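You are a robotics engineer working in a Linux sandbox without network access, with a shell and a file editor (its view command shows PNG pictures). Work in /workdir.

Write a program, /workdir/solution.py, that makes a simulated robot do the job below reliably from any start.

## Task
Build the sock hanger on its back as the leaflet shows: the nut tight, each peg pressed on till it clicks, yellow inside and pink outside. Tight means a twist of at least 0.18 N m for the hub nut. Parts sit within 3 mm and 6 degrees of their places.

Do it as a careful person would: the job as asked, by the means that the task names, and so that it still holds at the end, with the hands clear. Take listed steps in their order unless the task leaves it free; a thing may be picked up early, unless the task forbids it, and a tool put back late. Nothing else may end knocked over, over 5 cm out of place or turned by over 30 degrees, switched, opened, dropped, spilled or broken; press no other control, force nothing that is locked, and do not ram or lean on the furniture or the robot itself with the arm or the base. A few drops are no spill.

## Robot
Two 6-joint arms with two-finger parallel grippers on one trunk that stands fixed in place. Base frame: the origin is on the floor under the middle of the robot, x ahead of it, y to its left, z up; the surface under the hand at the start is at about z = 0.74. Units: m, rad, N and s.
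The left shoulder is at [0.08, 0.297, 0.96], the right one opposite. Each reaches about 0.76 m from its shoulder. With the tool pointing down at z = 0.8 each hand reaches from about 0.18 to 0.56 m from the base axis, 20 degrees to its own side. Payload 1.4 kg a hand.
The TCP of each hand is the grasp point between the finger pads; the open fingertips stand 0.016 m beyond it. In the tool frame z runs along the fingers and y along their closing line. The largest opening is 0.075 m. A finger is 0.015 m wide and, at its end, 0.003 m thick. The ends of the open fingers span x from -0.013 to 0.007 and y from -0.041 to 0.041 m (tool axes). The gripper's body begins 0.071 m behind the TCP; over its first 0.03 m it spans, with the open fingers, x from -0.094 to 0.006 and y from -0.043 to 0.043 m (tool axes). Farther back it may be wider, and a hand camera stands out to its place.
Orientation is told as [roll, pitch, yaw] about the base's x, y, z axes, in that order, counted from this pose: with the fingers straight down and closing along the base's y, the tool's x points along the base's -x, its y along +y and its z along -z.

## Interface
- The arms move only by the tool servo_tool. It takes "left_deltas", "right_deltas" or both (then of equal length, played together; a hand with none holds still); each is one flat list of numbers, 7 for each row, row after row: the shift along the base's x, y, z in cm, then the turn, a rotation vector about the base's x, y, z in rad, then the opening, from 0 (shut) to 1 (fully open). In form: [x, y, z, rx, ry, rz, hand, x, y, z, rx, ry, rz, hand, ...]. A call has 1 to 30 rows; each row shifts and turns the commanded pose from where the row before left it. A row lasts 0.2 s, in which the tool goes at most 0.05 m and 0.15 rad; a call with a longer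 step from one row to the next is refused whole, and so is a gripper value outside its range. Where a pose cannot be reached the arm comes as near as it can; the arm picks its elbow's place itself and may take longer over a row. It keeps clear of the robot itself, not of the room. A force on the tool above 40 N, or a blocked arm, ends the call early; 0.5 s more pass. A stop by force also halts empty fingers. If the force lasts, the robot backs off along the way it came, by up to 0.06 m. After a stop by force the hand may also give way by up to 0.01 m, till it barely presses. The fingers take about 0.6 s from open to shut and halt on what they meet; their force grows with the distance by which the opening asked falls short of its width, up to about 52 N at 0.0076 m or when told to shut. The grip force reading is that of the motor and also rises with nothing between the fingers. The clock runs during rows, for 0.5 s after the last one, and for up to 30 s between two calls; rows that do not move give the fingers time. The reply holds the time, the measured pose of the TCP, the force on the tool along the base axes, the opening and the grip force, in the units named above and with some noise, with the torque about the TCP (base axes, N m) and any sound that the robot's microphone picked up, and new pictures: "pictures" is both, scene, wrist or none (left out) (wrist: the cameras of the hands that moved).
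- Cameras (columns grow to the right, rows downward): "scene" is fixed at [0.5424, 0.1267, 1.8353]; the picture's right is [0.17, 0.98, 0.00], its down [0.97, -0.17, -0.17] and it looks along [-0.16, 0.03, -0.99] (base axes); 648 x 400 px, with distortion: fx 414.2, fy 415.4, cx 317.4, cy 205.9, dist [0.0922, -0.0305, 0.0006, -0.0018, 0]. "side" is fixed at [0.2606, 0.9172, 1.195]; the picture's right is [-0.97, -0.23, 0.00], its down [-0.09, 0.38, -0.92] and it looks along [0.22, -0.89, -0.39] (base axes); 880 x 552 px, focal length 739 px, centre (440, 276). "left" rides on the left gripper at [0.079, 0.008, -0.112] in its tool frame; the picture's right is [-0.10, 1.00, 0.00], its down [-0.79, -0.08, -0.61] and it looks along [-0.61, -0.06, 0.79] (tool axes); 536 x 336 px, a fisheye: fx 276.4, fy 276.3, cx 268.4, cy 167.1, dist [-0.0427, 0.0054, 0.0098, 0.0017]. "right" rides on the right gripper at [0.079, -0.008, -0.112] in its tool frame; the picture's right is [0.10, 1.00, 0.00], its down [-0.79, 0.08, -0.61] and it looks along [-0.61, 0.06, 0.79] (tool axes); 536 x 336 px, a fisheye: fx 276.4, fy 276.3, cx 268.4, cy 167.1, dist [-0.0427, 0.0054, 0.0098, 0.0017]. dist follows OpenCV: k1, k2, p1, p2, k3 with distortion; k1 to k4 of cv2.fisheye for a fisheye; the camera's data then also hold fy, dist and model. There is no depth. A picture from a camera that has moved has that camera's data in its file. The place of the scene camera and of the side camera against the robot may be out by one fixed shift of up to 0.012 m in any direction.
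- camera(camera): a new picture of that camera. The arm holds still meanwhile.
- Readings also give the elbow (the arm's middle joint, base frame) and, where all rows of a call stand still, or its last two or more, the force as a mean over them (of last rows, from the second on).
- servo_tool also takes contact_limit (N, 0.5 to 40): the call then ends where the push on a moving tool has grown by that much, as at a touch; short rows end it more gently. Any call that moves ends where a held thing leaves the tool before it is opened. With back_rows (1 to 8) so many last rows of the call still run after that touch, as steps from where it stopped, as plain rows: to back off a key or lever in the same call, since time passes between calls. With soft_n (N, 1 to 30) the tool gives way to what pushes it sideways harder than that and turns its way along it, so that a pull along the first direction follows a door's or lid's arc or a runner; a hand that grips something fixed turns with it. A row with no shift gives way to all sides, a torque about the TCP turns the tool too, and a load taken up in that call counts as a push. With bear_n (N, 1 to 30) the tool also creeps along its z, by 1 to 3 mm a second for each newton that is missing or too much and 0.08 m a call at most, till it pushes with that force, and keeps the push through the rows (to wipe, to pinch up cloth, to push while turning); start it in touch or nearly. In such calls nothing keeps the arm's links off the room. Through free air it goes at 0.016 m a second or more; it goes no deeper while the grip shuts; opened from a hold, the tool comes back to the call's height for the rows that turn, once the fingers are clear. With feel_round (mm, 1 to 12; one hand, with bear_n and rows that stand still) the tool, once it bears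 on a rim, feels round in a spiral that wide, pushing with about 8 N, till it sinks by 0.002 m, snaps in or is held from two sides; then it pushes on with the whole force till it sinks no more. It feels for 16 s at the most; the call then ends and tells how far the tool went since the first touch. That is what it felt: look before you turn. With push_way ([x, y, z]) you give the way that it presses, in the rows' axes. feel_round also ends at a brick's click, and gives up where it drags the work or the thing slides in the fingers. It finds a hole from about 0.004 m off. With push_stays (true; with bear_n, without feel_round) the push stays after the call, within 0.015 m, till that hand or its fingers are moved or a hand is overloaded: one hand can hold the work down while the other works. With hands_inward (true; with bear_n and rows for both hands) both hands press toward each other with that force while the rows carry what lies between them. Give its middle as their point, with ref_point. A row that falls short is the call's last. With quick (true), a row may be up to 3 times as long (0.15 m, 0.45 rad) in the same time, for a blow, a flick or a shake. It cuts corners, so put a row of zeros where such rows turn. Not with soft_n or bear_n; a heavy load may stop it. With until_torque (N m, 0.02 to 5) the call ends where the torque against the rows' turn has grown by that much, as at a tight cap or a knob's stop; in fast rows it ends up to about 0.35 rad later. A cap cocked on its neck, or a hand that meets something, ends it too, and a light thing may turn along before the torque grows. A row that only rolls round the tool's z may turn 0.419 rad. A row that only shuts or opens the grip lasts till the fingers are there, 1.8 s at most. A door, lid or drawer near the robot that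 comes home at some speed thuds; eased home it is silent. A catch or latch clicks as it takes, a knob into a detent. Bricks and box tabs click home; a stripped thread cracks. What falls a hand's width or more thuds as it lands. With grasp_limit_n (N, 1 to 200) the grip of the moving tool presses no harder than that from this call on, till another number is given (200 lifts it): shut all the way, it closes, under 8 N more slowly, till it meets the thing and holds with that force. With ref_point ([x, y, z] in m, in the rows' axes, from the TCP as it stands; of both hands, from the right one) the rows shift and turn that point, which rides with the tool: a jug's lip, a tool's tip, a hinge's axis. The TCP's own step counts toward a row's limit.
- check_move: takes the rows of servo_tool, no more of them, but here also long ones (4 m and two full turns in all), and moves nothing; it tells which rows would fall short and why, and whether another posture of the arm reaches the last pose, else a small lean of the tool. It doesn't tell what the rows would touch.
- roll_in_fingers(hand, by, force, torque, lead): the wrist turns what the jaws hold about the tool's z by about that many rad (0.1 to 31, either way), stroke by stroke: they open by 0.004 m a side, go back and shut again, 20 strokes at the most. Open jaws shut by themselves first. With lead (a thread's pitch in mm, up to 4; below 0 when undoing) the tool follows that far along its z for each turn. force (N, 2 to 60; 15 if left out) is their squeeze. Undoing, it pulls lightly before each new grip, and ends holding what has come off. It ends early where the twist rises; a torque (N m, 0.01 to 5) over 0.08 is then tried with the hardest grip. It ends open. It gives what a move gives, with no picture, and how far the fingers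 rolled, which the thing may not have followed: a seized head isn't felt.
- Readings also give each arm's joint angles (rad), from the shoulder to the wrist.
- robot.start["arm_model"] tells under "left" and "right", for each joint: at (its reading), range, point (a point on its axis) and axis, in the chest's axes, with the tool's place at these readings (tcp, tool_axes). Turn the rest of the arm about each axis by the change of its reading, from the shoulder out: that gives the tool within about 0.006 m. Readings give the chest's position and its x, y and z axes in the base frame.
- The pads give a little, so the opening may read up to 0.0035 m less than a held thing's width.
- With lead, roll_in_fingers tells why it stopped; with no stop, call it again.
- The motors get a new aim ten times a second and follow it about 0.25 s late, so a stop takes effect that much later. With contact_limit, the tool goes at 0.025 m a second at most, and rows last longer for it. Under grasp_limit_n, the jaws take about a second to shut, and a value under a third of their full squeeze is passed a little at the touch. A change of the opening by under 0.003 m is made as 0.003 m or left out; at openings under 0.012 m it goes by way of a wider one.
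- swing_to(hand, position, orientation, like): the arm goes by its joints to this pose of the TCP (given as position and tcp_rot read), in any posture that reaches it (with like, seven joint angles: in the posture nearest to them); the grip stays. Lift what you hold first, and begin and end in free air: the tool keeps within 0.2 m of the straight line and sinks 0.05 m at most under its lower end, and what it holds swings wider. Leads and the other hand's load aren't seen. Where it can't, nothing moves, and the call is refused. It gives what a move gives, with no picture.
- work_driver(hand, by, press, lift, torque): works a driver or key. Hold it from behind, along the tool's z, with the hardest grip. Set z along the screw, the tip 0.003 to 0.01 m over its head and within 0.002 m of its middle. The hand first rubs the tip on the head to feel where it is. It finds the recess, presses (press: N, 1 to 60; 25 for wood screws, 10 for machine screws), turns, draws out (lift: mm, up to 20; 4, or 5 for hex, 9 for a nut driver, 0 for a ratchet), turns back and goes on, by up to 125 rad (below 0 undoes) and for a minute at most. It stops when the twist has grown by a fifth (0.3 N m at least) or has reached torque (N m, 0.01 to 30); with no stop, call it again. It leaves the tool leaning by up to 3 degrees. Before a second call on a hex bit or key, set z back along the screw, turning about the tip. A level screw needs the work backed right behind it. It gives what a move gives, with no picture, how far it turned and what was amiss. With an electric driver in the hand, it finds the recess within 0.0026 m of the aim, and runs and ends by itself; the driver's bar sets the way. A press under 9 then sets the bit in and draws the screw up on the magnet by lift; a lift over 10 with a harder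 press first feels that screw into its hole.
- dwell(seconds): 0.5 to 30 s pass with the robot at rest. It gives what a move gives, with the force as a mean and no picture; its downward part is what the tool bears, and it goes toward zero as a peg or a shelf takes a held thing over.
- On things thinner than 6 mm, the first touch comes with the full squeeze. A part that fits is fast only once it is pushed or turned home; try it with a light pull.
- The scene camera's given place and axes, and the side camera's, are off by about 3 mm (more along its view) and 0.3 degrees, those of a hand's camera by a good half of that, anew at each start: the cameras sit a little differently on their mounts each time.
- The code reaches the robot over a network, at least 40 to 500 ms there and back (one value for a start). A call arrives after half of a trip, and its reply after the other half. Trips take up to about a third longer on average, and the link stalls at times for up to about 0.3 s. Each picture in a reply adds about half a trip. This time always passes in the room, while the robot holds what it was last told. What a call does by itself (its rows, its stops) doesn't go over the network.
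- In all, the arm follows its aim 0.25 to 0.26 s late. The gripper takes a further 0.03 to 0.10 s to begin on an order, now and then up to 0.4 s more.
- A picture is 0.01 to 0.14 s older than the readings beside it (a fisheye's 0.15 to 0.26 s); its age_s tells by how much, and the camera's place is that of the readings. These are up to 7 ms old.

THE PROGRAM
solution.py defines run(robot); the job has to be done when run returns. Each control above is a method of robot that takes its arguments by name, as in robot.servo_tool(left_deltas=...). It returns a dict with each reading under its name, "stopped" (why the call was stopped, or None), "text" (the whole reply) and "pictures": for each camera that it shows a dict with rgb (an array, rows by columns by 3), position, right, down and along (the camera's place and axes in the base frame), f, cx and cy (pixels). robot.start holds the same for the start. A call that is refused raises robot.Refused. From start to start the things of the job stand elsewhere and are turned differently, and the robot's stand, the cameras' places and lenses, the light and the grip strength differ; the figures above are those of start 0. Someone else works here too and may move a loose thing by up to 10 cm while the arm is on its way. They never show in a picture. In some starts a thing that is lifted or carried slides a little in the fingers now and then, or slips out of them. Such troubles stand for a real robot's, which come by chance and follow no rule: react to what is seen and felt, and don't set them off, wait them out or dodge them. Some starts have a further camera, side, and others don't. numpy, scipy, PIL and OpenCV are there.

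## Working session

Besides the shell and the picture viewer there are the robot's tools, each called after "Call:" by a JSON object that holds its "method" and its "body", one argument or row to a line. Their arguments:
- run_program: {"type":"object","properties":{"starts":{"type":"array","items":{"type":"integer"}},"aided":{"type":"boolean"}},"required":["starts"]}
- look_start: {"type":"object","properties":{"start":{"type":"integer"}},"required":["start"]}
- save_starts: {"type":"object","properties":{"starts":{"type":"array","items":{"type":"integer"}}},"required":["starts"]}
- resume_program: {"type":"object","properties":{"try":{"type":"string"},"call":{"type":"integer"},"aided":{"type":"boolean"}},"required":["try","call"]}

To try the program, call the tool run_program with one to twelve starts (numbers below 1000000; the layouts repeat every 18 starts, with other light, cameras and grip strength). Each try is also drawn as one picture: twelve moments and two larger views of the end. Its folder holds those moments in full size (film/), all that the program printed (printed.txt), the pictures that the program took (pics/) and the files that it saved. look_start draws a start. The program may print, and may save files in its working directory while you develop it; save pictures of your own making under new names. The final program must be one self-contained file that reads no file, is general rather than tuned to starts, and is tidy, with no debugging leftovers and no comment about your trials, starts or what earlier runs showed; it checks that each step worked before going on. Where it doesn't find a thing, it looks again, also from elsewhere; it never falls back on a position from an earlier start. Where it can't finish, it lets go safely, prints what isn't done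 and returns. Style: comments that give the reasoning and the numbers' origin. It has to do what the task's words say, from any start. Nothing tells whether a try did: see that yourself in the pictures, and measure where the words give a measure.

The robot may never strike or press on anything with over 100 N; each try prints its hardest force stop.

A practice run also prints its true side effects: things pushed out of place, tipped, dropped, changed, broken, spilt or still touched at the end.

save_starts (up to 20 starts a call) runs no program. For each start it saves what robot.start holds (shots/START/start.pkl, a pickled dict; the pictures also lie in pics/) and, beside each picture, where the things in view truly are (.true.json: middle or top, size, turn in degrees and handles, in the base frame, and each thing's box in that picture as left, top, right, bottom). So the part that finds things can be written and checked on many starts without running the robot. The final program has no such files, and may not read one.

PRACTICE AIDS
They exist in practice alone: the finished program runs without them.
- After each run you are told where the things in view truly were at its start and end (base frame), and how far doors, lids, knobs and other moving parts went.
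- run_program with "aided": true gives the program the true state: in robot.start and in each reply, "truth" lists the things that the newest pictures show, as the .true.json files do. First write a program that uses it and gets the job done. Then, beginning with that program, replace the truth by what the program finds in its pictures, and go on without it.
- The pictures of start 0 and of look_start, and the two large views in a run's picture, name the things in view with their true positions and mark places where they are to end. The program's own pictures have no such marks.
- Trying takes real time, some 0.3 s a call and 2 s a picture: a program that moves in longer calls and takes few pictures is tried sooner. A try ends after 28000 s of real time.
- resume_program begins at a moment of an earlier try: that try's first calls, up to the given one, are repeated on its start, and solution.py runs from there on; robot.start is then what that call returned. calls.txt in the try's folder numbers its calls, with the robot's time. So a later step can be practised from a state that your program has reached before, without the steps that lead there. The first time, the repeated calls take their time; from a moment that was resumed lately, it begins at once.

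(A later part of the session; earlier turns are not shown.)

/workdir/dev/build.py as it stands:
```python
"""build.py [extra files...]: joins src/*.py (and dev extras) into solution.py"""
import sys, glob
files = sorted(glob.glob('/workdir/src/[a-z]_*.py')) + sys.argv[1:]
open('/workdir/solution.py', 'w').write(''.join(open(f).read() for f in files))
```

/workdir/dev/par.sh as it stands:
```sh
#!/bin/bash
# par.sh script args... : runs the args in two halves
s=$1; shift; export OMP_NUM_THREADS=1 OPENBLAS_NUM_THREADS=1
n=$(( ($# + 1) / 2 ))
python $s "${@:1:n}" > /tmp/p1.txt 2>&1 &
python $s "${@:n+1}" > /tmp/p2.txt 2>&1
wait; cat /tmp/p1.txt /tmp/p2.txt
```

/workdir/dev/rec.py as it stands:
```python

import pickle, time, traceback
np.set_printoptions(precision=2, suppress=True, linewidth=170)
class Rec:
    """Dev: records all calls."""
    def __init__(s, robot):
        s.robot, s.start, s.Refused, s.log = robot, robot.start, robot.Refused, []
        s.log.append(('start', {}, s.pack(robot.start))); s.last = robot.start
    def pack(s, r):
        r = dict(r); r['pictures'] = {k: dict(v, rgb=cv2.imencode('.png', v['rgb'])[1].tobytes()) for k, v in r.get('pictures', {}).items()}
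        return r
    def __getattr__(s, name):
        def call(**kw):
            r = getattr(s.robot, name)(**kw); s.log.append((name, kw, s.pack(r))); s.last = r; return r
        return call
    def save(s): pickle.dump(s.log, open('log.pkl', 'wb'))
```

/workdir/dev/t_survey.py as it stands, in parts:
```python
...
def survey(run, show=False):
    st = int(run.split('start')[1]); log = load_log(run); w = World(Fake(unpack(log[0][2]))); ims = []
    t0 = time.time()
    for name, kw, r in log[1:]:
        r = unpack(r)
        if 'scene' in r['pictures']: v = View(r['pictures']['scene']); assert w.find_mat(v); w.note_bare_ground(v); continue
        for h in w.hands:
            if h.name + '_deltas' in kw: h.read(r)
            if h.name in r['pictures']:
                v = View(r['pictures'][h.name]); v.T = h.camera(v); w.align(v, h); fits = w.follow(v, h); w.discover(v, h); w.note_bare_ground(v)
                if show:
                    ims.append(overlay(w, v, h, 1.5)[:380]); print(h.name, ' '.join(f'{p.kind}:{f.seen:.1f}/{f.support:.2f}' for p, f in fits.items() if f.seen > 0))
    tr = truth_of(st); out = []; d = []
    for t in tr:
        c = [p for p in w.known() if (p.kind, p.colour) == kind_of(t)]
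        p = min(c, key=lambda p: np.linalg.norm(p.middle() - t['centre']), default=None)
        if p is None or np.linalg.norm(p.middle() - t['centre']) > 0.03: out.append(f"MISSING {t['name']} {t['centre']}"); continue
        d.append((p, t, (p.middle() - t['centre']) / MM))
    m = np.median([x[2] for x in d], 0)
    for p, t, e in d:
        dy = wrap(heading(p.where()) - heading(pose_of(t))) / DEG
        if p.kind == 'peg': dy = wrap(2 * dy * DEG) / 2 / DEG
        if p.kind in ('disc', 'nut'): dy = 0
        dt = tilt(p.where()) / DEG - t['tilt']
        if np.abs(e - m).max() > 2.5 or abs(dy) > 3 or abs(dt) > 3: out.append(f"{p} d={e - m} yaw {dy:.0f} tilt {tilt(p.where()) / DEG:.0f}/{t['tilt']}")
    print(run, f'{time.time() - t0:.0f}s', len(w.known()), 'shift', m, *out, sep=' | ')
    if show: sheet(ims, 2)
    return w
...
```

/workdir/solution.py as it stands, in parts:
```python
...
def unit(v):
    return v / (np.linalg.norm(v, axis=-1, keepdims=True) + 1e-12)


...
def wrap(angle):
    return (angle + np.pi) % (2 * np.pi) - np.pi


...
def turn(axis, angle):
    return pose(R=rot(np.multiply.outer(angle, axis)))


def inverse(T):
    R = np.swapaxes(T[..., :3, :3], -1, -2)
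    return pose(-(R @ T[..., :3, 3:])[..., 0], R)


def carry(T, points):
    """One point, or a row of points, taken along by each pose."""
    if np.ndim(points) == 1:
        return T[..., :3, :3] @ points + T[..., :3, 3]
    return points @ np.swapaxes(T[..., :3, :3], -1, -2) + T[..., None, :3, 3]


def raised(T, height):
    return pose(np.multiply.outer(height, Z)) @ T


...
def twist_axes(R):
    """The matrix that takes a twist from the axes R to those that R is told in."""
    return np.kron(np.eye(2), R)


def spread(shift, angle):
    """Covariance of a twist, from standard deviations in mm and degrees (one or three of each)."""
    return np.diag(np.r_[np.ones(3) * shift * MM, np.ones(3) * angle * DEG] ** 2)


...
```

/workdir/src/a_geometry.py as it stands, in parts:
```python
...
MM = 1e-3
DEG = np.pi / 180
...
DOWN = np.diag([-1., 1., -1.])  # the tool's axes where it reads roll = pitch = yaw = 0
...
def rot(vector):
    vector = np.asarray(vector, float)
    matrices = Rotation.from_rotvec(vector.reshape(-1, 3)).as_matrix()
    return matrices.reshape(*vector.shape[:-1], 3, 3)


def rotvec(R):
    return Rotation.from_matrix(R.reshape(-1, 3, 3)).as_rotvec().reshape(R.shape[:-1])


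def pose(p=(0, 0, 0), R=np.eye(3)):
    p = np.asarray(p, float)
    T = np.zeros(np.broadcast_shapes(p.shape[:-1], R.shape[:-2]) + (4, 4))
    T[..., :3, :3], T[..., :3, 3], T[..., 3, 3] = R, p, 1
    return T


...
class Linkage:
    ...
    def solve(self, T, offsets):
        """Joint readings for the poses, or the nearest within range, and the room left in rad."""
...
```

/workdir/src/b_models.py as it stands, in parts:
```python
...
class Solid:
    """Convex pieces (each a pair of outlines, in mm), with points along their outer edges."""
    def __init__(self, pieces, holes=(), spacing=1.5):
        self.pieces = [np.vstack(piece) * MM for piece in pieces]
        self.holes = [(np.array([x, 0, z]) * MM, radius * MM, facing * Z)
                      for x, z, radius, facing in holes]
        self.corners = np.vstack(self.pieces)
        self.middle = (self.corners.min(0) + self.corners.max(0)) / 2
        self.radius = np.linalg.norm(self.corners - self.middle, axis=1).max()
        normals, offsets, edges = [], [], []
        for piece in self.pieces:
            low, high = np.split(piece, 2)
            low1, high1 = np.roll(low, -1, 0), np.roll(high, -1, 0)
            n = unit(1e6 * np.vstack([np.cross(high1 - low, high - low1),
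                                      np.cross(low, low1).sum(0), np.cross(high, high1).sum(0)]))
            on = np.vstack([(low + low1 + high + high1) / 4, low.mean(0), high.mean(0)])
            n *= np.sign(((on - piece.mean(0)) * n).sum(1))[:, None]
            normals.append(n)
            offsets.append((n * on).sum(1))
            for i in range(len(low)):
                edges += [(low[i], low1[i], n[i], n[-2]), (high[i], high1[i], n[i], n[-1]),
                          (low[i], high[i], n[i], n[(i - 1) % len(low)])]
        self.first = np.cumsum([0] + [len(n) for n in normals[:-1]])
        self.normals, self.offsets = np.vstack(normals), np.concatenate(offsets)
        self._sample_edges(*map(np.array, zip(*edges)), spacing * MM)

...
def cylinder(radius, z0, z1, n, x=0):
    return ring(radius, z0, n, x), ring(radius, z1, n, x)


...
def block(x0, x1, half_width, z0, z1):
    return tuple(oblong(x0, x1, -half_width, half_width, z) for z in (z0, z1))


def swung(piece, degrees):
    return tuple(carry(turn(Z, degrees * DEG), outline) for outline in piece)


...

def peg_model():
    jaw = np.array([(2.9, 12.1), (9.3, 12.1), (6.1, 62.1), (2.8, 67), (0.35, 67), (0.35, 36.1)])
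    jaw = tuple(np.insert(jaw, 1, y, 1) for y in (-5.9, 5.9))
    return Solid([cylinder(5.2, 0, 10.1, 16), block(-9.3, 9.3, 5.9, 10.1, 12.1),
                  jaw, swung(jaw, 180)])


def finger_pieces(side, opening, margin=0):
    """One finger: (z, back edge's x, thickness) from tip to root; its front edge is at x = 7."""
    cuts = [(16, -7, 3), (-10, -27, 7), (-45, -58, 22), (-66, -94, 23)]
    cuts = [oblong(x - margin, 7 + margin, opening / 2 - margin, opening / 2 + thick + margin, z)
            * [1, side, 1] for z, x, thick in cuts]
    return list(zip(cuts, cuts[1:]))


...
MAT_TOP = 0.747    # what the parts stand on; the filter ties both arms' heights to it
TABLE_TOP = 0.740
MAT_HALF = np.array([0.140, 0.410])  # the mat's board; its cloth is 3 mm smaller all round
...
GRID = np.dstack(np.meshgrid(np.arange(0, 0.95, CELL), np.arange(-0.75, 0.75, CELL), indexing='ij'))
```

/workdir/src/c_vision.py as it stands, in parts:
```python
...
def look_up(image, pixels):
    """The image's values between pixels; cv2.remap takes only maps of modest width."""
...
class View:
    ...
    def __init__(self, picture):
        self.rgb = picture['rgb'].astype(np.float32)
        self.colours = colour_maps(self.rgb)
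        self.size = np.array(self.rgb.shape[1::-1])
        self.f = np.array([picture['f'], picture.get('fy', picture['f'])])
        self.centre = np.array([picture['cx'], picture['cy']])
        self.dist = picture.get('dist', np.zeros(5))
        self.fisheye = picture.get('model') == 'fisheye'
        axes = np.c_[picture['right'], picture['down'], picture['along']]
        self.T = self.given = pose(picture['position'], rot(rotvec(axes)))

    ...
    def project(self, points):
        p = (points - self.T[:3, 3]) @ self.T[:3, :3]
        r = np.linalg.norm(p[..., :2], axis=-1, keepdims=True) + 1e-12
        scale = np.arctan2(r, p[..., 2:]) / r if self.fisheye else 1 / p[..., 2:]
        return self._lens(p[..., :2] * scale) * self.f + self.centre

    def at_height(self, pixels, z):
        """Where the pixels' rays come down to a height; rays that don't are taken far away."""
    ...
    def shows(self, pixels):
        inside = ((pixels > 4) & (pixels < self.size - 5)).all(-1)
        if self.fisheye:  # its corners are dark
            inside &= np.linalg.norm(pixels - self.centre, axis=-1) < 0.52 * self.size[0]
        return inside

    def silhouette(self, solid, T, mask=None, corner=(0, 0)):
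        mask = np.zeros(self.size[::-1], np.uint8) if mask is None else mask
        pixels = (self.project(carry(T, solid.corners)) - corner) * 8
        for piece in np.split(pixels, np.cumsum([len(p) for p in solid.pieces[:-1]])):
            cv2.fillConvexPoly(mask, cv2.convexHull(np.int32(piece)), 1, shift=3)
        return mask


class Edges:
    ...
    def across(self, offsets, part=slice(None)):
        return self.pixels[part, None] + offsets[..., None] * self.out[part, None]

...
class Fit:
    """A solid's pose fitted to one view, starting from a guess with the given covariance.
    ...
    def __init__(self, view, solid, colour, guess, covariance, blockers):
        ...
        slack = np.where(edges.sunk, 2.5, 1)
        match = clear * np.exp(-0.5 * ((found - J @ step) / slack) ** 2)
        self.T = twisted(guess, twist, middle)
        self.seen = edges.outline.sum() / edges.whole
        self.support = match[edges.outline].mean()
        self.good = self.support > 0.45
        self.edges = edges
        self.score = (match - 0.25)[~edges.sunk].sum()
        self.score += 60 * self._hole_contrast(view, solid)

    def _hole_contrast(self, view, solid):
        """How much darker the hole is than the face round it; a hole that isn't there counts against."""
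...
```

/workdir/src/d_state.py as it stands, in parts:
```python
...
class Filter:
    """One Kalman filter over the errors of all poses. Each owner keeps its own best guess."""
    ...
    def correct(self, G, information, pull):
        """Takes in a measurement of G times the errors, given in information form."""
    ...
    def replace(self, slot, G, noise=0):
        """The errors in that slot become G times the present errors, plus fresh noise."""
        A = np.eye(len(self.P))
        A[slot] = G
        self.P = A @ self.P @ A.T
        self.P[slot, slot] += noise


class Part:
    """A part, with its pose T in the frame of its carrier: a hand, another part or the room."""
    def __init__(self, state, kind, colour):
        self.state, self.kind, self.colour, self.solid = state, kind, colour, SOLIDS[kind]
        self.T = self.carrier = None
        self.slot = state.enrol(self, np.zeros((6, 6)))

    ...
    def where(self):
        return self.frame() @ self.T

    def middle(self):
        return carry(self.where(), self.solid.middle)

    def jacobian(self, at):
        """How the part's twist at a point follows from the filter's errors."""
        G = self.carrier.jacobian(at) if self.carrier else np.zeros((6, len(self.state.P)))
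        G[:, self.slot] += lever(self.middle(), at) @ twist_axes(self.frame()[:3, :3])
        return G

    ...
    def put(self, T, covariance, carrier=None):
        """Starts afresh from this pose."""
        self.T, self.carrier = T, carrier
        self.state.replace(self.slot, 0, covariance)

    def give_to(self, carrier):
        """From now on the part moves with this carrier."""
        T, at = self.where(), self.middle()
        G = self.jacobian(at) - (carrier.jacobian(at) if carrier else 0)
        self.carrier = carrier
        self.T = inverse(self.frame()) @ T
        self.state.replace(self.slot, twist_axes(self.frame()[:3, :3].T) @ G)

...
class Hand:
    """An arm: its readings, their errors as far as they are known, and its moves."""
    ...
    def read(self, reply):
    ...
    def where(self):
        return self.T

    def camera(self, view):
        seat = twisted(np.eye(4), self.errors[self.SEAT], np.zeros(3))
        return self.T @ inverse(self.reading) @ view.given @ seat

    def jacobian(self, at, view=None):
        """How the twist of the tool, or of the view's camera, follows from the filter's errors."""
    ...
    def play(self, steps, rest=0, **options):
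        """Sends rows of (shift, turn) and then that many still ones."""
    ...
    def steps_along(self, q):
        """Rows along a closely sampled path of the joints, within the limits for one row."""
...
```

View /workdir/v/m1.png

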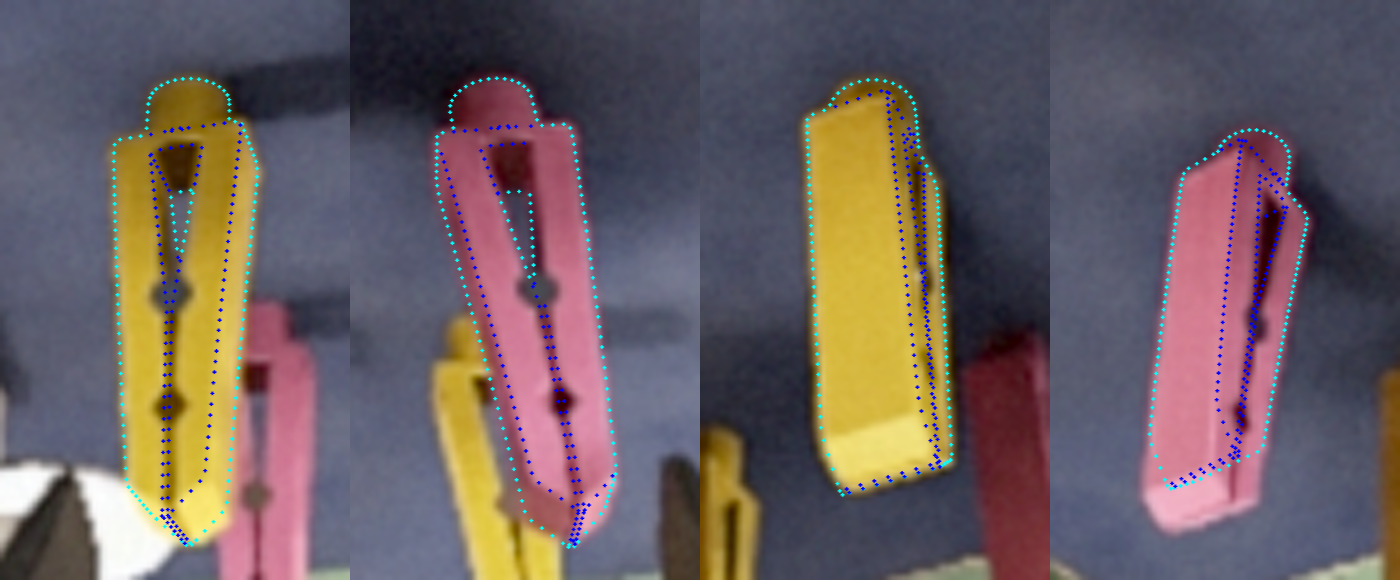

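```bash
cd /workdir && python - <<'E'
import re
s=open('src/b_models.py').read()
a=s.index('def peg_model():'); b=s.index('def finger_pieces')
s=s[:a]+'''def peg_model():
    def slab(*outline):
        return tuple(np.insert(np.array(outline), 1, y, 1) for y in (-5.4, 5.4))

    leg = slab((3.5, 12), (9.3, 12), (7.3, 36), (0.7, 36))
    jaws = slab((7.3, 36), (5.2, 62), (0.6, 67), (-0.6, 67), (-5.2, 62), (-7.3, 36))
    return Solid([cylinder(5.9, 0, 9.4, 16), block(-9.3, 9.3, 5.4, 9.4, 12),
                  leg, swung(leg, 180), jaws])


'''+s[b:]
open('src/b_models.py','w').write(s)
E
cat > dev/exp_fine.py <<'E'

def jline(a, b):
    return np.linspace(a, b, int(np.abs(b - a).max() / 0.012) + 2)[1:]
def tool(p, yaw, tilt): return pose(p, rot([0, 0, yaw]) @ rot([0, -tilt, 0]) @ DOWN)
def run(robot):
    robot = Rec(robot)
    st = Filter(); h = Hand(robot, 'left', st)
    try:
        for P in (tool([0.42, 0.15, 0.87], 0.3, 0), ):
            h.play(h.steps_along(jline(h.q, h.solve(P)[0])), rest=1)
            def log(tag): print(tag, (h.reading[:3, 3] - P[:3, 3]) / MM, rotvec(h.reading[:3,:3] @ P[:3,:3].T) / DEG, h.force)
            log('arrive')
            for k in range(2): h.play([], rest=1); log('rest')
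            for ax in range(3):
                for sgn, n in ((1, 8), (-1, 12), (1, 4)):
                    for k in range(n):
                        s = np.zeros(6); s[ax] = sgn * 0.5 * MM; h.play(s); log(f'ax{ax} {sgn:+d}')
    finally: robot.save()
E
python dev/build.py dev/rec.py dev/exp_fine.py
```

```text
(no output)
```

Call:
{"method": "run_program", "body": {
  "starts": [0],
  "aided": true
}}

```text
start 0: the program ran to its end; ended at 62 s after 75 calls; force stops 0; side effects: none; picture: runs/008_start0/film.png
truly, at the start (base frame, m): hanger hub middle [0.435, 0.118, 0.766], turned -95.0 degrees; hanger arm middle [0.343, 0.228, 0.759], turned 167.0 degrees; hanger arm middle [0.424, 0.275, 0.759], turned 0.0 degrees; hanger arm middle [0.402, -0.036, 0.759], turned 103.0 degrees; hanger arm middle [0.424, -0.125, 0.759], turned 0.0 degrees; hanger hook middle [0.556, -0.16, 0.755], turned 73.0 degrees; clamp disc middle [0.647, 0.386, 0.746], turned -11.0 degrees; hub nut middle [0.544, 0.386, 0.754], turned -84.0 degrees; yellow hanger peg middle [0.42, 0.385, 0.78], turned -90.0 degrees; yellow hanger peg middle [0.48, 0.445, 0.78], turned -90.0 degrees; yellow hanger peg middle [0.42, -0.185, 0.78], turned -90.0 degrees; yellow hanger peg middle [0.48, -0.245, 0.78], turned -90.0 degrees; pink hanger peg middle [0.48, 0.385, 0.78], turned -90.0 degrees; pink hanger peg middle [0.42, 0.445, 0.78], turned -90.0 degrees; pink hanger peg middle [0.48, -0.185, 0.78], turned -90.0 degrees; pink hanger peg middle [0.42, -0.245, 0.78], turned -90.0 degrees
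truly, at the end (base frame, m): hanger hub middle [0.435, 0.118, 0.766], turned -95.0 degrees; hanger arm middle [0.343, 0.228, 0.759], turned 167.0 degrees; hanger arm middle [0.424, 0.275, 0.759], turned 0.0 degrees; hanger arm middle [0.402, -0.036, 0.759], turned 103.0 degrees; hanger arm middle [0.424, -0.125, 0.759], turned 0.0 degrees; hanger hook middle [0.556, -0.16, 0.755], turned 73.0 degrees; clamp disc middle [0.647, 0.386, 0.746], turned -11.0 degrees; hub nut middle [0.544, 0.386, 0.754], turned -84.0 degrees; yellow hanger peg middle [0.42, 0.385, 0.78], turned -90.0 degrees; yellow hanger peg middle [0.48, 0.445, 0.78], turned -90.0 degrees; yellow hanger peg middle [0.42, -0.185, 0.78], turned -90.0 degrees; yellow hanger peg middle [0.48, -0.245, 0.78], turned -90.0 degrees; pink hanger peg middle [0.48, 0.385, 0.78], turned -90.0 degrees; pink hanger peg middle [0.42, 0.445, 0.78], turned -90.0 degrees; pink hanger peg middle [0.48, -0.185, 0.78], turned -90.0 degrees; pink hanger peg middle [0.42, -0.245, 0.78], turned -90.0 degrees
0.11 -0.03  0.17] [ 3.2 -1.9  0. ]
ax1 +1 [-1.3  4.3 -0.1] [-0.14  0.08  0.17] [ 3.3 -0.7 -1.1]
ax1 -1 [-1.3  4.2 -0.3] [-0.14  0.08  0.17] [ 0.2 -1.1 -1.1]
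ax1 -1 [-1.5  3.2 -0.4] [-0.14  0.08  0.11] [-0.8  1.1 -0.9]
ax1 -1 [-1.5  3.2 -0.4] [-0.14  0.08  0.11] [-0.9  0.7  0. ]
ax1 -1 [-1.5  3.2 -0.4] [-0.14  0.08  0.11] [-1.   1.6 -0.3]
ax1 -1 [-0.1  2.4  0.2] [-0.19 -0.18 -0.  ] [-2.9  0.9 -0.5]
ax1 -1 [0.4 0.9 0.1] [-0.17 -0.23 -0.  ] [-4.   1.8 -0.3]
ax1 -1 [0.4 0.9 0.1] [-0.17 -0.23 -0.  ] [-1.4  0.7 -1.1]
ax1 -1 [0.4 0.9 0.2] [-0.17 -0.23 -0.  ] [-1.9  0.7 -0.6]
ax1 -1 [0.3 0.4 0. ] [-0.22 -0.25 -0.  ] [-0.8  1.   0.6]
ax1 -1 [ 0.1  0.  -0.3] [-0.22 -0.25 -0.12] [-0.6  0.6  0.8]
ax1 -1 [ 0.  -0.7  0.2] [-0.22 -0.25 -0.12] [-1.9  1.2 -1.3]
ax1 -1 [-0.1 -1.4 -0.1] [-0.22 -0.25 -0.12] [-1.6  0.2  0. ]
ax1 +1 [-0.2 -1.4 -0.1] [-0.22 -0.25 -0.12] [-0.6  1.2 -0.1]
ax1 +1 [-0.2 -1.2  0.1] [-0.19 -0.18 -0.11] [-1.   0.4  0.3]
ax1 +1 [-0.1 -1.   0.1] [-0.17 -0.23 -0.  ] [-1.6 -0.2  0.1]
ax1 +1 [ 0.1 -0.1  0.1] [-0.13 -0.16  0.11] [-2.3  1.6 -0.9]
ax2 +1 [0.7 0.6 0.2] [-0.21 -0.3   0.11] [-0.1 -0.7 -0.7]
ax2 +1 [0.5 0.1 1.2] [-0.21 -0.3   0.11] [-2.9  1.2 -1. ]
ax2 +1 [0.6 0.  1.1] [-0.21 -0.3   0.11] [-1.6  0.5 -0.1]
ax2 +1 [ 1.1 -0.3  2.3] [-0.21 -0.3   0.11] [-1.8  1.  -0.3]
ax2 +1 [ 1.2 -0.3  2.4] [-0.21 -0.3   0.11] [-3.   0.2 -0.3]
ax2 +1 [ 0.7 -0.3  2.7] [-0.15 -0.29 -0.  ] [ 1.2 -0.4 -0.4]
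ax2 +1 [ 0.7 -0.5  3.4] [-0.21 -0.3  -0.  ] [-0.9  0.5 -0.7]
ax2 +1 [ 1.3 -0.7  4.3] [-0.21 -0.3  -0.  ] [-1.7  0.1  0.3]
ax2 -1 [ 1.3 -0.8  4.3] [-0.21 -0.3  -0.  ] [-1.4  0.2 -0.5]
ax2 -1 [-0.7  0.3  2.5] [-0.11 -0.03  0.11] [ 4.4 -1.7  0. ]
ax2 -1 [-0.6  0.4  2.4] [-0.11 -0.03  0.11] [-0.7  0.1 -0.2]
ax2 -1 [0.3 0.1 2.3] [-0.18 -0.18  0.11] [-1.3  0.6 -0.4]
ax2 -1 [0.2 0.1 2.4] [-0.18 -0.18  0.11] [-0.8  0.7 -0.1]
ax2 -1 [ 0.5 -0.2  1.2] [-0.18 -0.18  0.11] [ 3.6 -1.1  0.1]
ax2 -1 [-0.1  0.2  0.7] [-0.11 -0.03  0.11] [ 1.9 -0.7  0.1]
ax2 -1 [-0.1  0.2  0.7] [-0.11 -0.03  0.11] [1. 0. 0.]
ax2 -1 [-0.1  0.2  0.7] [-0.11 -0.03  0.11] [ 0.5  0.  -0.5]
ax2 -1 [ 0.1  0.1 -0.1] [-0.11 -0.03  0.11] [ 1.1 -0.9 -0.4]
ax2 -1 [-0.8  0.3 -1.5] [-0.14  0.08  0.11] [ 2.2 -0.2  0. ]
ax2 -1 [-0.5  1.2 -1.7] [-0.14  0.08  0.11] [ 2.5 -1.9 -0.5]
ax2 +1 [-0.5  1.3 -1.7] [-0.14  0.08  0.11] [ 1.7 -1.1 -0.3]
ax2 +1 [-1.1  0.5 -1.2] [-0.14  0.08  0.  ] [ 1.5 -0.8 -0.9]
ax2 +1 [-0.9  0.5 -1.4] [-0.14  0.08  0.  ] [2.3 0.3 0. ]
ax2 +1 [-0.6  0.4 -1. ] [-0.11 -0.03 -0.  ] [-1.6 -0.3 -1.1]
```

```bash
cd /workdir; ls runs | tail -2; cd dev; ./par.sh t_survey.py 0 1 2 4 5 6 8 9 10 11 15 16
```

```text
007_start9
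008_start0
007_start0 | 11s | 16 | shift | [-2.98 -2.73  0.43] | yellow peg d=[0.03 0.52 0.31] yaw -3 tilt 1/0 | yellow peg d=[ 0.49 -2.32  0.48] yaw 3 tilt 0/0
007_start1 | 13s | 16 | shift | [-1.35 -7.83  0.22] | teal hub d=[-0.39 -0.12 -1.4 ] yaw -90 tilt 0/0 | white arm d=[ 0.39  4.6  -5.39] yaw 179 tilt 91/0 | yellow peg d=[0.1  1.34 1.13] yaw -4 tilt 1/0 | yellow peg d=[ 0.65 -1.54 -0.05] yaw 89 tilt 1/0 | pink peg d=[ 1.53 -3.8  -0.4 ] yaw -80 tilt 2/0
007_start2 | 10s | 16 | shift | [-2.66 -2.59  0.56] | white arm d=[-9.82 -0.3  -0.72] yaw 1 tilt 1/0 | teal hook d=[ 4.39 -1.59 -2.81] yaw 1 tilt 179/8 | yellow peg d=[ 1.85 -1.27  0.4 ] yaw 4 tilt 0/0 | yellow peg d=[ 2.8  -2.34  0.4 ] yaw 1 tilt 0/0
007_start4 | 16s | 16 | shift | [-0.35  0.82  0.28] | teal hub d=[-0.64  0.11 -0.08] yaw 103 tilt 1/0 | white disc d=[-0.21 -0.99 -9.4 ] yaw 0 tilt 176/6 | red nut d=[ 0.67  0.09 -0.51] yaw 0 tilt 110/36 | yellow peg d=[2.75 1.68 0.47] yaw 0 tilt 1/0 | yellow peg d=[ 3.67 -1.41  0.32] yaw -42 tilt 1/0 | pink peg d=[-2.78 -0.23  0.03] yaw 37 tilt 1/0 | pink peg d=[ 1.78 -2.89  0.37] yaw -75 tilt 2/0 | pink peg d=[-4.44 -0.47  0.22] yaw -41 tilt 2/0
007_start5 | 16s | 16 | shift | [0.88 5.93 0.66] | white arm d=[  1.07 -23.73   2.66] yaw -179 tilt 8/0 | white arm d=[-1.4   0.53 -0.94] yaw -180 tilt 1/0 | pink peg d=[ 1.64 -2.66  0.18] yaw 1 tilt 1/0
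007_start6 | 13s | 16 | shift | [4.22 6.9  0.67] | white arm d=[-0.98 -0.35 -1.43] yaw -180 tilt 1/0 | red nut d=[-3.56  2.04  5.11] yaw 0 tilt 90/0 | yellow peg d=[ 2.3  -3.2   0.34] yaw -1 tilt 0/0 | pink peg d=[-2.53  0.5  -0.02] yaw 31 tilt 2/0 | pink peg d=[ 1.81 -2.77  0.02] yaw -1 tilt 1/0
007_start8 | 12s | 15 | shift | [ 1.27 -6.19  0.39] | MISSING hanger arm [0.339, -0.117, 0.759] | MISSING hub nut [0.443, 0.367, 0.75] | white arm d=[-1.26 -0.33 -0.76] yaw -179 tilt 1/0 | yellow peg d=[ 1.34  0.11 -0.49] yaw 90 tilt 1/0 | pink peg d=[-4.17 -0.35 -1.23] yaw -12 tilt 2/0
007_start9 | 12s | 16 | shift | [10.01 -2.31  0.28] | MISSING hanger arm [0.225, -0.01, 0.759] | white arm d=[ 0.37 -1.54 -0.27] yaw -180 tilt 0/0 | yellow peg d=[ 1.78 -2.41 -0.3 ] yaw 70 tilt 1/0 | pink peg d=[-4.29  0.69  0.01] yaw -36 tilt 1/0 | pink peg d=[-2.79 -2.29 -0.1 ] yaw 33 tilt 1/0
007_start10 | 10s | 16 | shift | [-6.95  0.14  0.59] | red nut d=[-1.97 -0.99  0.82] yaw 0 tilt 82/43 | yellow peg d=[ 1.07 -0.64 -1.01] yaw 68 tilt 2/0
007_start11 | 11s | 16 | shift | [ 4.71 -3.53  0.41] | MISSING hanger arm [0.282, -0.195, 0.759] | white arm d=[ 1.85  0.89 -4.39] yaw -180 tilt 80/0 | yellow peg d=[ 0.   -3.14  0.59] yaw 0 tilt 0/0 | yellow peg d=[-4.59 -2.35 -0.5 ] yaw -78 tilt 1/0 | pink peg d=[ 0.04 -2.95  0.22] yaw -32 tilt 1/0 | pink peg d=[ 0.64 -3.8   0.  ] yaw 3 tilt 1/0
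007_start15 | 7s | 16 | shift | [7.83 5.08 0.48] | MISSING hanger arm [0.27, 0.006, 0.758] | MISSING hanger arm [0.301, -0.159, 0.759] | white arm d=[ 0.72  4.49 -5.71] yaw 0 tilt 91/0 | yellow peg d=[ 0.51 -2.64  0.05] yaw 17 tilt 2/0 | pink peg d=[-1.04  0.2   0.02] yaw 28 tilt 0/0 | pink peg d=[-3.69 -2.24 -0.13] yaw 34 tilt 1/0
007_start16 | 8s | 16 | shift | [10.39  1.43  0.41] | MISSING hanger arm [0.308, -0.177, 0.759] | white disc d=[-1.6   0.98 -0.17] yaw 0 tilt 180/0 | yellow peg d=[ 1.34 -2.79  0.49] yaw 0 tilt 0/0 | pink peg d=[-3.72  0.    0.  ] yaw -34 tilt 1/0 | pink peg d=[ 0.73 -2.98  0.07] yaw -1 tilt 1/0
```

```bash
cd /workdir && ls -l --time-style=full-iso runs/007_start*/film.png runs/007_start0/solution.py runs/008_start0/{solution.py,film.png,log.pkl} | awk '{print $7,$9}' | sort; cat runs/008_start0/printed.txt | head -28; python - <<'E'
s=open('src/b_models.py').read()
s=s.replace('''        self.radius = np.linalg.norm(self.corners - self.middle, axis=1).max()
''','''        squares = (self.corners - self.middle) ** 2
        self.radius = np.sqrt(squares.sum(1).max())
        self.levers = np.sqrt((squares.sum(1)[:, None] - squares).max(0))  # about its three axes
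''')
open('src/b_models.py','w').write(s)
E
cat > src/e_world.py <<'E'


# ------------------------------------------------------------------- finding and following parts

KIT = ([('hub', 'teal')] + [('arm', 'white')] * 4
       + [('hook', 'teal'), ('disc', 'white'), ('nut', 'red')]
       + [('peg', 'yellow')] * 4 + [('peg', 'pink')] * 4)

# The ways in which a part can lie, the right way up first, each with the headings that look
# different. A peg tapers by 5 degrees, which is how it lies on a narrow side.
ALL_ROUND = np.arange(0, 360, 10) * DEG
UPRIGHT, OVER = np.eye(4), turn(X, np.pi)
RESTS = dict(
    hub=[(UPRIGHT, ALL_ROUND)],
    arm=[(turn(X, a * DEG), ALL_ROUND) for a in (0, 90, -90)],
    hook=[(UPRIGHT, ALL_ROUND), (OVER, ALL_ROUND)],
    disc=[(UPRIGHT, [0]), (OVER, [0])],
    nut=[(UPRIGHT, [0]), (OVER, [0]), (turn(X, 90 * DEG), ALL_ROUND[::2])],
    peg=[(UPRIGHT, ALL_ROUND[:18:2]), (turn(Y, 95 * DEG), ALL_ROUND),
         (turn(Y, 90 * DEG) @ turn(Z, 90 * DEG), ALL_ROUND)])

# What the gripper hides from its own camera, with a margin for the camera's seat.
FINGERS = {side: Solid(finger_pieces(side, 0, 1.5), spacing=50) for side in (1, -1)}
PALM = Solid([block(-94, 10, 66, -100, -60)], spacing=50)


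def tilt(T):
    return np.arccos(np.clip(T[..., 2, 2], -1, 1))


def distance_to(mask):
    return cv2.distanceTransform(np.uint8(~mask), cv2.DIST_L2, 5)


def difference(solid, A, B):
    """How far the solid's shape at one pose stands off that at the other."""
    a, b = carry(A, solid.corners), carry(B, solid.points)
    return np.linalg.norm(a[:, None] - b, axis=2).min(1).max()


class World:
    """The mat, the parts and the hands, kept up to date from the pictures."""
    MAT_ERROR = spread(2, 0.4)  # the cloth's edge is soft
    FARTHEST = 0.42             # from farther away a 6 mm hole is less than 4 pixels wide

    def __init__(self, robot):
        self.robot, self.state = robot, Filter()
        self.hands = [Hand(robot, name, self.state) for name in ('left', 'right')]
        self.mat = Part(self.state, 'mat', 'blue')
        self.parts = [Part(self.state, *item) for item in KIT]
        self.bare = np.zeros(GRID.shape[:2], bool)  # where a picture has shown table or mat

    def known(self):
        return [part for part in self.parts if part.T is not None]

    def off_mat(self, points):
        """How far the points lie outside the mat's edge; below zero on it."""
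        return (np.abs(carry(inverse(self.mat.T), points)[..., :2]) - MAT_HALF).max(-1)

    def ground(self, points):
        return np.where(self.off_mat(points) < 0, MAT_TOP, TABLE_TOP)

    def set_down(self, solid, T):
        """The pose moved up or down till it stands on the mat or the table."""
        corners = carry(T, solid.corners)
        return raised(T, (self.ground(corners) - corners[..., 2]).max(-1))

    def on_edge(self, part, T):
        off = self.off_mat(carry(T, part.solid.corners))
        return off.min() < 4 * MM and off.max() > -4 * MM

    def doubt(self, part, T, shift, angle):
        """Covariance of a part at rest: it lies level unless it reaches across the mat's edge."""
        if self.on_edge(part, T):
            lean = min(12, 0.35 / part.solid.radius)  # the 7 mm step tips small parts most
            return spread([shift, shift, 3], [lean, lean, angle])
        if part.kind == 'peg' and tilt(T) < 0.5:  # on its holder pin it may stand a bit high
            return spread([shift, shift, 0.3], [0.7, 0.7, 2 * angle])
        return spread([shift, shift, 0.2], [0.3, 0.3, angle])

    def find_mat(self, view):
        """Takes the largest blue patch for the mat."""
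        _, labels, stats, _ = cv2.connectedComponentsWithStats(
            np.uint8(view.colours['blue'] > 0.5))
        if len(stats) < 2:
            return False
        pixels = np.argwhere(labels == 1 + stats[1:, cv2.CC_STAT_AREA].argmax())[:, ::-1]
        centre, size, angle = cv2.minAreaRect(np.float32(view.at_height(pixels, MAT_TOP)[:, :2]))
        missing = np.abs(2 * MAT_HALF - np.sort(size)) / 2 / MM  # part of it may be out of view
        if missing.max() > 100:
            return False
        angle = wrap(2 * (angle + 90 * (size[0] > size[1])) * DEG) / 2
        self.mat.put(pose([*centre, MAT_TOP]) @ turn(Z, angle),
                     spread([*(missing + 4), 0], [0, 0, 0.5]))
        return True

    def note_bare_ground(self, view):
        pixels = view.project(np.dstack([GRID, np.full(GRID.shape[:2], TABLE_TOP)]))
        self.bare |= view.shows(pixels) & (look_up(view.colours['ground'], pixels) > 0.7)

    def see(self, view, hand):
        """Takes in a picture from a hand's camera. Returns each known part's fit to it."""
        view.T = hand.camera(view)
        self._align(view, hand)
        fits = self._follow(view, hand)
        self._discover(view, hand, fits)
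        self.note_bare_ground(view)
        return fits

    @staticmethod
    def _gripper(hand):
        return [(solid, hand.T @ pose([0, side * hand.width / 2, 0]))
                for side, solid in FINGERS.items()] + [(PALM, hand.T)]

    def blockers(self, view, hand, T, part):
        """The solids that may hide some of a part at that pose."""
        found = self._gripper(hand)
        sight = carry(T, part.solid.middle) - view.T[:3, 3]
        for other in self.known():
            aside = np.linalg.norm(np.cross(other.middle() - view.T[:3, 3], unit(sight)))
            if other is not part and aside < other.solid.radius + part.solid.radius:
                found.append((other.solid, other.where()))
        return found

    def _relative(self, view, hand, part):
        at = part.middle()
        return part.jacobian(at) - hand.jacobian(at, view)

    def _model_error(self, view, part):
        """No single picture is believed more closely than to half a pixel."""
        if part is self.mat:
            return self.MAT_ERROR
        blur, axes = 0.5 * view.distance(part.middle()) / view.f[0], twist_axes(part.where()[:3, :3])
        return axes @ np.diag(np.r_[blur, blur, blur, blur / part.solid.levers] ** 2) @ axes.T

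    def _fit(self, view, hand, part):
        T, covariance = part.where(), self.state.covariance(self._relative(view, hand, part))
        return Fit(view, part.solid, part.colour, T, covariance + self._model_error(view, part),
                   self.blockers(view, hand, T, part))

    def _learn(self, view, hand, part, fit):
        error = self._model_error(view, part) * max(1, 0.7 / max(fit.support, 0.1)) ** 4
        soften = np.linalg.inv(np.eye(6) + fit.information @ error)
        self.state.correct(self._relative(view, hand, part),
                           soften @ fit.information, soften @ fit.pull)
        view.T = hand.camera(view)

    def _align(self, view, hand):
        """First sets the camera right on the mat's outline, which can't be mistaken."""
        before = self.state.P
        for _ in range(2):  # the second time from close by, where the model is linear
            self.state.P = before
            fit = self._fit(view, hand, self.mat)
            if fit.support > 0.3:
                self._learn(view, hand, self.mat, fit)

    def _follow(self, view, hand):
        """Fits the known parts, the best seen first."""
        fits = {}
        for part in sorted(self.known(), key=lambda part: view.distance(part.middle()) ** 2
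                           / part.solid.radius):
            distance = view.distance(part.middle())
            if distance > self.FARTHEST:
                continue
            fit = self._fit(view, hand, part)
            if part.carrier is None and fit.seen > 0.7:
                # Look-alike poses are weighed anew when the view is better or the fit is poor.
                if fit.seen / distance > 1.1 * part.clearest or not fit.good:
                    fit = self._review(view, hand, part, fit)
            fits[part] = fit
            if fit.good:
                self._learn(view, hand, part, fit)
            elif fit.seen > 0.6 and fit.support < 0.25 and part.carrier is None:
                part.forget()
        return fits

    def _review(self, view, hand, part, fit):
        blob = (view.silhouette(part.solid, fit.T) > 0) & (view.colours[part.colour] > 0.5)
        found = blob.sum() > 30 and self._identify(
            view, hand, [part], blob, self._explained(view, hand, part))
        if found and found[1].score > fit.score + 3:
            if difference(part.solid, found[1].T, fit.T) > 2.5 * MM:
                return self._adopt(view, hand, *found)
        if fit.good:
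            part.clearest = fit.seen / view.distance(part.middle())
        return fit

    def _explained(self, view, hand, but=None):
        """The pixels that show the gripper, a known part or nothing."""
        mask = np.zeros(view.size[::-1], np.uint8)
        for solid, T in self._gripper(hand):
            view.silhouette(solid, T, mask)
        for part in self.known():
            if part is not but:
                view.silhouette(part.solid, part.where(), mask)
        return (distance_to(mask > 0) < 2.5) | ~view.shows(view.pixels)

    def _discover(self, view, hand, fits):
        """Looks for the parts that are not known, blob by blob, the largest first."""
        spots = view.at_height(view.pixels, MAT_TOP)
        distance = view.distance(spots)
        near = (distance < self.FARTHEST) & (view.T[2, 3] - MAT_TOP > 0.5 * distance)
        scale = distance / view.f[0]
        while len(self.known()) < len(self.parts):
            missing = {str(part): part for part in self.parts if part.T is None}.values()
            hidden = self._explained(view, hand)
            # No part is wider than 9 cm; what covers more is the leaflet, the basket or the floor.
            bulky = distance_to((view.colours['ground'] > 0.5) | hidden) * scale > 0.055
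            usable = near & ~hidden & (distance_to(bulky) * scale > 0.055)
            blobs = [(colour, blob) for colour in sorted({part.colour for part in missing})
                     for blob in view.blobs(colour, usable) if (scale[blob] ** 2).sum() > 120e-6]
            for colour, blob in sorted(blobs, key=lambda entry: -entry[1].sum()):
                parts = [part for part in missing if part.colour == colour]
                found = self._identify(view, hand, parts, blob, hidden)
                if found:
                    fits[found[0]] = self._adopt(view, hand, *found)
                    self._learn(view, hand, found[0], fits[found[0]])
                    break
                near &= ~blob
            else:
                return

    def _shapes(self, part, spot):
        """The ways in which the part may lie there, about its middle."""
        shapes = [turn(Z, headings) @ rest for rest, headings in RESTS[part.kind]]
        if part.kind == 'nut' and abs(self.off_mat(spot)) < 0.02:  # it may lean on the mat's edge
            inside = carry(inverse(self.mat.T), spot)[:2]
            k = np.argmax(np.abs(inside) - MAT_HALF)
            edge = np.cross(Z, self.mat.T[:3, k] * np.sign(inside[k]))
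            shapes.append(turn(edge, np.array([20, 40]) * DEG))
        return np.vstack(shapes) @ pose(-part.solid.middle)

    def _guesses(self, view, part, blob, hidden):
        """Poses of a part on a blob of its colour, each with how well the outlines agree."""
        solid, centre = part.solid, np.argwhere(blob).mean(0)[::-1]
        spot = view.at_height(centre, MAT_TOP + 8 * MM)
        reach = int(1.3 * solid.radius / view.distance(spot) * view.f[0]) + 6
        x, y, w, h = cv2.boundingRect(np.uint8(blob))
        evidence = np.pad((2 * view.colours[part.colour] - 1) * ~hidden, reach)
        evidence = evidence[y:y + h + 2 * reach, x:x + w + 2 * reach]
        for shape in self._shapes(part, spot):
            z = carry(self.set_down(solid, pose(spot) @ shape), solid.middle)[2]
            inside = view.silhouette(solid, pose(view.at_height(centre, z)) @ shape,
                                     np.zeros((2 * reach + 1,) * 2, np.uint8), centre - reach)
            around = cv2.dilate(inside, np.ones((9, 9))) - cv2.dilate(inside, np.ones((3, 3)))
            template = np.float32(inside / inside.sum() - around / max(1, around.sum())) / 2
            _, best, _, shift = cv2.minMaxLoc(cv2.matchTemplate(evidence, template, cv2.TM_CCORR))
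            T = pose(view.at_height(np.add(shift, (x, y)), z)) @ shape
            yield best, part, self.set_down(solid, T)

    def _identify(self, view, hand, parts, blob, hidden):
        """Which of these parts the blob is, and how it lies: (part, fit) or None."""
        guesses = [guess for part in parts for guess in self._guesses(view, part, blob, hidden)]
        least = max(0.4, max(guess[0] for guess in guesses) - 0.12)
        found, free = [], np.maximum(view.colours['ground'], hidden)
        for score, part, T in guesses:
            if score > least:
                fit = Fit(view, part.solid, part.colour, T, self.doubt(part, T, 3, 5)
                          + spread(1, 0.4), self.blockers(view, hand, T, part))
                if fit.good and fit.seen > 0.7:
                    # A part has mat or table round it; the basket's rim and the leaflet don't.
                    around = fit.edges.across(np.array([6.]), fit.edges.outline)
                    if (look_up(free, around) > 0.4).mean() > 0.72:
                        found.append((part, fit))
        return max(found, key=lambda entry: entry[1].score, default=None)

    def _adopt(self, view, hand, part, fit):
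        """Enters a part as lying where this fit has it."""
        T = fit.T
        if not self.on_edge(part, T):
            rest = max((rest for rest, _ in RESTS[part.kind]), key=lambda rest: T[2] @ rest[2])
            level = rot(rotvec((T @ inverse(rest))[:3, :3]) * Z)
            T = pose(carry(T, part.solid.middle), level) @ rest @ pose(-part.solid.middle)
        part.put(self.set_down(part.solid, T), self.doubt(part, T, 4, 5))
        part.clearest = fit.seen / view.distance(part.middle())
        return self._fit(view, hand, part)
E
python - <<'E'
s=open('/workdir/src/c_vision.py').read()
s=s.replace('''        self.f = np.array([picture['f']''','''        self.pixels = np.dstack(np.meshgrid(*map(np.arange, self.size)))
        self.f = np.array([picture['f']''')
s=s.replace('''    def silhouette(self''','''    def distance(self, points):
        return np.linalg.norm(points - self.T[:3, 3], axis=-1)

    def blobs(self, colour, where):
        mask = np.uint8(where & (self.colours[colour] > 0.5))
        count, labels = cv2.connectedComponents(
            cv2.morphologyEx(mask, cv2.MORPH_OPEN, np.ones((3, 3))))
        return [labels == k for k in range(1, count)]

    def silhouette(self''')
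s=s.replace('''        self.score += 60 * self._hole_contrast(view, solid)
''','''        self.score += 60 * self._hole_contrast(view, solid)
        self.score *= 1 if self.T[2, 2] > 0.6 else 0.8  # most parts lie the right way up
''')
open('/workdir/src/c_vision.py','w').write(s)
s=open('/workdir/src/d_state.py').read()
s=s.replace('''        self.T = self.carrier = None
        self.slot''','''        self.T = self.carrier = self.last_seen = None
        self.clearest = 0  # how good the best view of it was, since it last moved
        self.slot''')
s=s.replace('''    def give_to(self''','''    def forget(self):
        """It isn't where it was thought to be."""
        self.last_seen, self.T, self.carrier = self.middle(), None, None

    def give_to(self''')
open('/workdir/src/d_state.py','w').write(s)
s=open('/workdir/dev/t_survey.py').read()
s=s.replace("v.T = h.camera(v); w.align(v, h); fits = w.follow(v, h); w.discover(v, h); w.note_bare_ground(v)","fits = w.see(v, h)")
s=s.replace("np.abs(e - m).max() > 2.5 or abs(dy) > 3 or abs(dt) > 3","np.abs(e - m).max() > 3.5 or abs(dy) > (8 if p.kind == 'peg' else 3) or abs(dt) > 4")
open('/workdir/dev/t_survey.py','w').write(s)
E
cd dev; ./par.sh t_survey.py 0 1 2 4 5 6 8 9 10 11 15 16
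```

```text
00:00:00.000000000 runs/007_start0/film.png
00:00:00.000000000 runs/007_start1/film.png
00:00:00.000000000 runs/007_start10/film.png
00:00:00.000000000 runs/007_start11/film.png
00:00:00.000000000 runs/007_start15/film.png
00:00:00.000000000 runs/007_start16/film.png
00:00:00.000000000 runs/007_start2/film.png
00:00:00.000000000 runs/007_start4/film.png
00:00:00.000000000 runs/007_start5/film.png
00:00:00.000000000 runs/007_start6/film.png
00:00:00.000000000 runs/007_start8/film.png
00:00:00.000000000 runs/007_start9/film.png
00:00:00.000000000 runs/008_start0/film.png
03:37:51.231866806 runs/007_start0/solution.py
03:54:03.012437653 runs/008_start0/solution.py
03:55:02.495313498 runs/008_start0/log.pkl
arrive [-2.2 -0.4 -0.1] [-0.19 -0.18 -0.  ] [-1.3  0.7  0.2]
rest [-2.3 -0.4 -0.2] [-0.19 -0.18 -0.06] [-1.71  0.91  0.09]
rest [-2.3 -0.4 -0.2] [-0.19 -0.18 -0.06] [-1.7   0.95 -0.21]
ax0 +1 [-1.   0.1  0.3] [-0.21 -0.3  -0.  ] [-2.6  0.5 -0.3]
ax0 +1 [ 0.  -0.2 -0.3] [-0.19 -0.18 -0.  ] [-4.5  1.2 -0.4]
ax0 +1 [ 1.3 -0.4  0.3] [-0.22 -0.25  0.11] [-3.6  0.7 -0.4]
ax0 +1 [ 1.7 -0.7  0.5] [-0.19 -0.36 -0.  ] [-2.5  1.1 -0.1]
ax0 +1 [ 1.7 -0.8  0.5] [-0.19 -0.36 -0.  ] [-1.7  0.1 -0.4]
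ax0 +1 [2.3 0.  0.3] [-0.22 -0.25  0.11] [-2.8  0.4 -0.3]
ax0 +1 [ 3.5 -0.6 -0.4] [-0.22 -0.25  0.11] [-2.9  0.7 -0.1]
ax0 +1 [ 4.9 -0.6 -0.4] [-0.22 -0.25  0.11] [-4.7  0.3 -0.7]
ax0 -1 [ 3.4 -0.2 -0.7] [-0.13 -0.16  0.11] [ 2.5 -1.1  0.4]
ax0 -1 [ 3.4 -0.2 -0.7] [-0.22 -0.07  0.11] [ 2.3 -0.6 -0.6]
ax0 -1 [ 3.1 -0.5 -0.3] [-0.18 -0.18  0.11] [ 2.8 -0.3 -0.8]
ax0 -1 [ 1.8 -0.2 -0.7] [-0.11 -0.03  0.11] [ 2.5 -1.2  1.1]
ax0 -1 [ 1.8 -0.2 -0.7] [-0.11 -0.03  0.11] [ 2.3 -0.8 -0.8]
ax0 -1 [ 0.7 -0.1 -0.9] [-0.14  0.08  0.  ] [ 4.9 -1.7 -0.1]
ax0 -1 [ 0.3  0.1 -1.2] [-0.14  0.08  0.  ] [ 2.8 -0.9  0. ]
ax0 -1 [-0.7 -0.5 -1.9] [-0.14  0.08  0.  ] [ 3.1 -0.2  0.2]
ax0 -1 [-1.3  0.4 -2. ] [-0.14  0.08  0.  ] [ 4.4 -1.  -0.1]
ax0 -1 [-1.6  0.4 -2. ] [-0.03  0.11 -0.  ] [ 1.9 -1.  -0.2]
ax0 -1 [-1.6  0.4 -2. ] [-0.03  0.11 -0.  ] [ 3.  -1.3 -0.2]
ax0 -1 [-1.6  0.4 -2. ] [-0.14  0.08  0.  ] [ 2.5 -0.8 -0.5]
ax0 +1 [-1.4  0.9 -1.5] [-0.14  0.08  0.  ] [ 3.3 -1.5 -0.8]
ax0 +1 [-1.4  0.8 -1.7] [-0.14  0.08  0.11] [ 1.2 -0.6 -0.8]
ax0 +1 [-1.3  0.9 -1.5] [-0.14  0.08  0.11] [ 0.4 -0.7 -1.3]
ax0 +1 [-0.2 -0.2 -0.6] [-0.18 -0.18  0.06] [-4.4  1.4 -0.5]
ax1 +1 [1.3 0.  0.9] [-0.24 -0.38  0.11] [ 3.4 -1.7  0.6]
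007_start0 | 14s | 16 | shift | [-3.15 -3.55  0.39]
007_start1 | 17s | 16 | shift | [-0.84 -7.58  0.46]
007_start2 | 16s | 16 | shift | [-0.98 -1.72  0.53]
007_start4 | 19s | 16 | shift | [-10.78  -0.51   0.47] | white arm d=[-1.65  0.76 -0.5 ] yaw -180 tilt 0/0 | pink peg d=[-0.17 -1.53  0.03] yaw -74 tilt 0/0
007_start5 | 17s | 16 | shift | [-3.58  6.74  0.51] | MISSING hanger arm [0.382, -0.197, 0.759] | white arm d=[-0.88 -0.8  -0.46] yaw 1 tilt 6/0 | white arm d=[-0.34  0.49 -0.56] yaw -180 tilt 0/0
007_start6 | 15s | 16 | shift | [4.88 7.25 0.48] | red nut d=[-5.88  3.18  5.33] yaw 0 tilt 90/0 | yellow peg d=[-1.33 -0.05  0.06] yaw 31 tilt 0/0 | yellow peg d=[ 4.33 -1.49  0.08] yaw 4 tilt 0/0 | pink peg d=[-2.7   0.09 -0.04] yaw 16 tilt 0/0
007_start8 | 16s | 15 | shift | [ 0.03 -6.68  0.47] | MISSING hub nut [0.443, 0.367, 0.75] | white arm d=[-1.46  0.94 -2.12] yaw -179 tilt 1/0 | yellow peg d=[ 3.55 -2.89  0.1 ] yaw -82 tilt 1/0
007_start9 | 14s | 14 | shift | [ 6.23 -0.41  0.48] | MISSING hanger hook [0.455, -0.245, 0.755] | MISSING yellow hanger peg [0.38, -0.345, 0.78] | white arm d=[ 3.13  2.14 -6.19] yaw 0 tilt 90/0
007_start10 | 16s | 16 | shift | [-4.67  0.75  0.47] | white arm d=[-0.09  0.73 -0.5 ] yaw 180 tilt 0/0
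007_start11 | 17s | 16 | shift | [ 2.46 -2.09  0.47] | MISSING hanger arm [0.282, -0.195, 0.759] | pink peg d=[-0.18 -2.16  0.06] yaw -27 tilt 0/0
007_start15 | 11s | 16 | shift | [2.59 6.31 0.48] | MISSING hanger arm [0.301, -0.159, 0.759] | yellow peg d=[-3.86  2.44  0.02] yaw 16 tilt 0/0 | pink peg d=[0.3  0.13 0.06] yaw -13 tilt 0/0 | pink peg d=[-3.1  -2.22 -0.05] yaw 34 tilt 1/0
007_start16 | 16s | 16 | shift | [8.72 1.56 0.43] | pink peg d=[-1.66  1.88 -0.05] yaw 38 tilt 1/0
```

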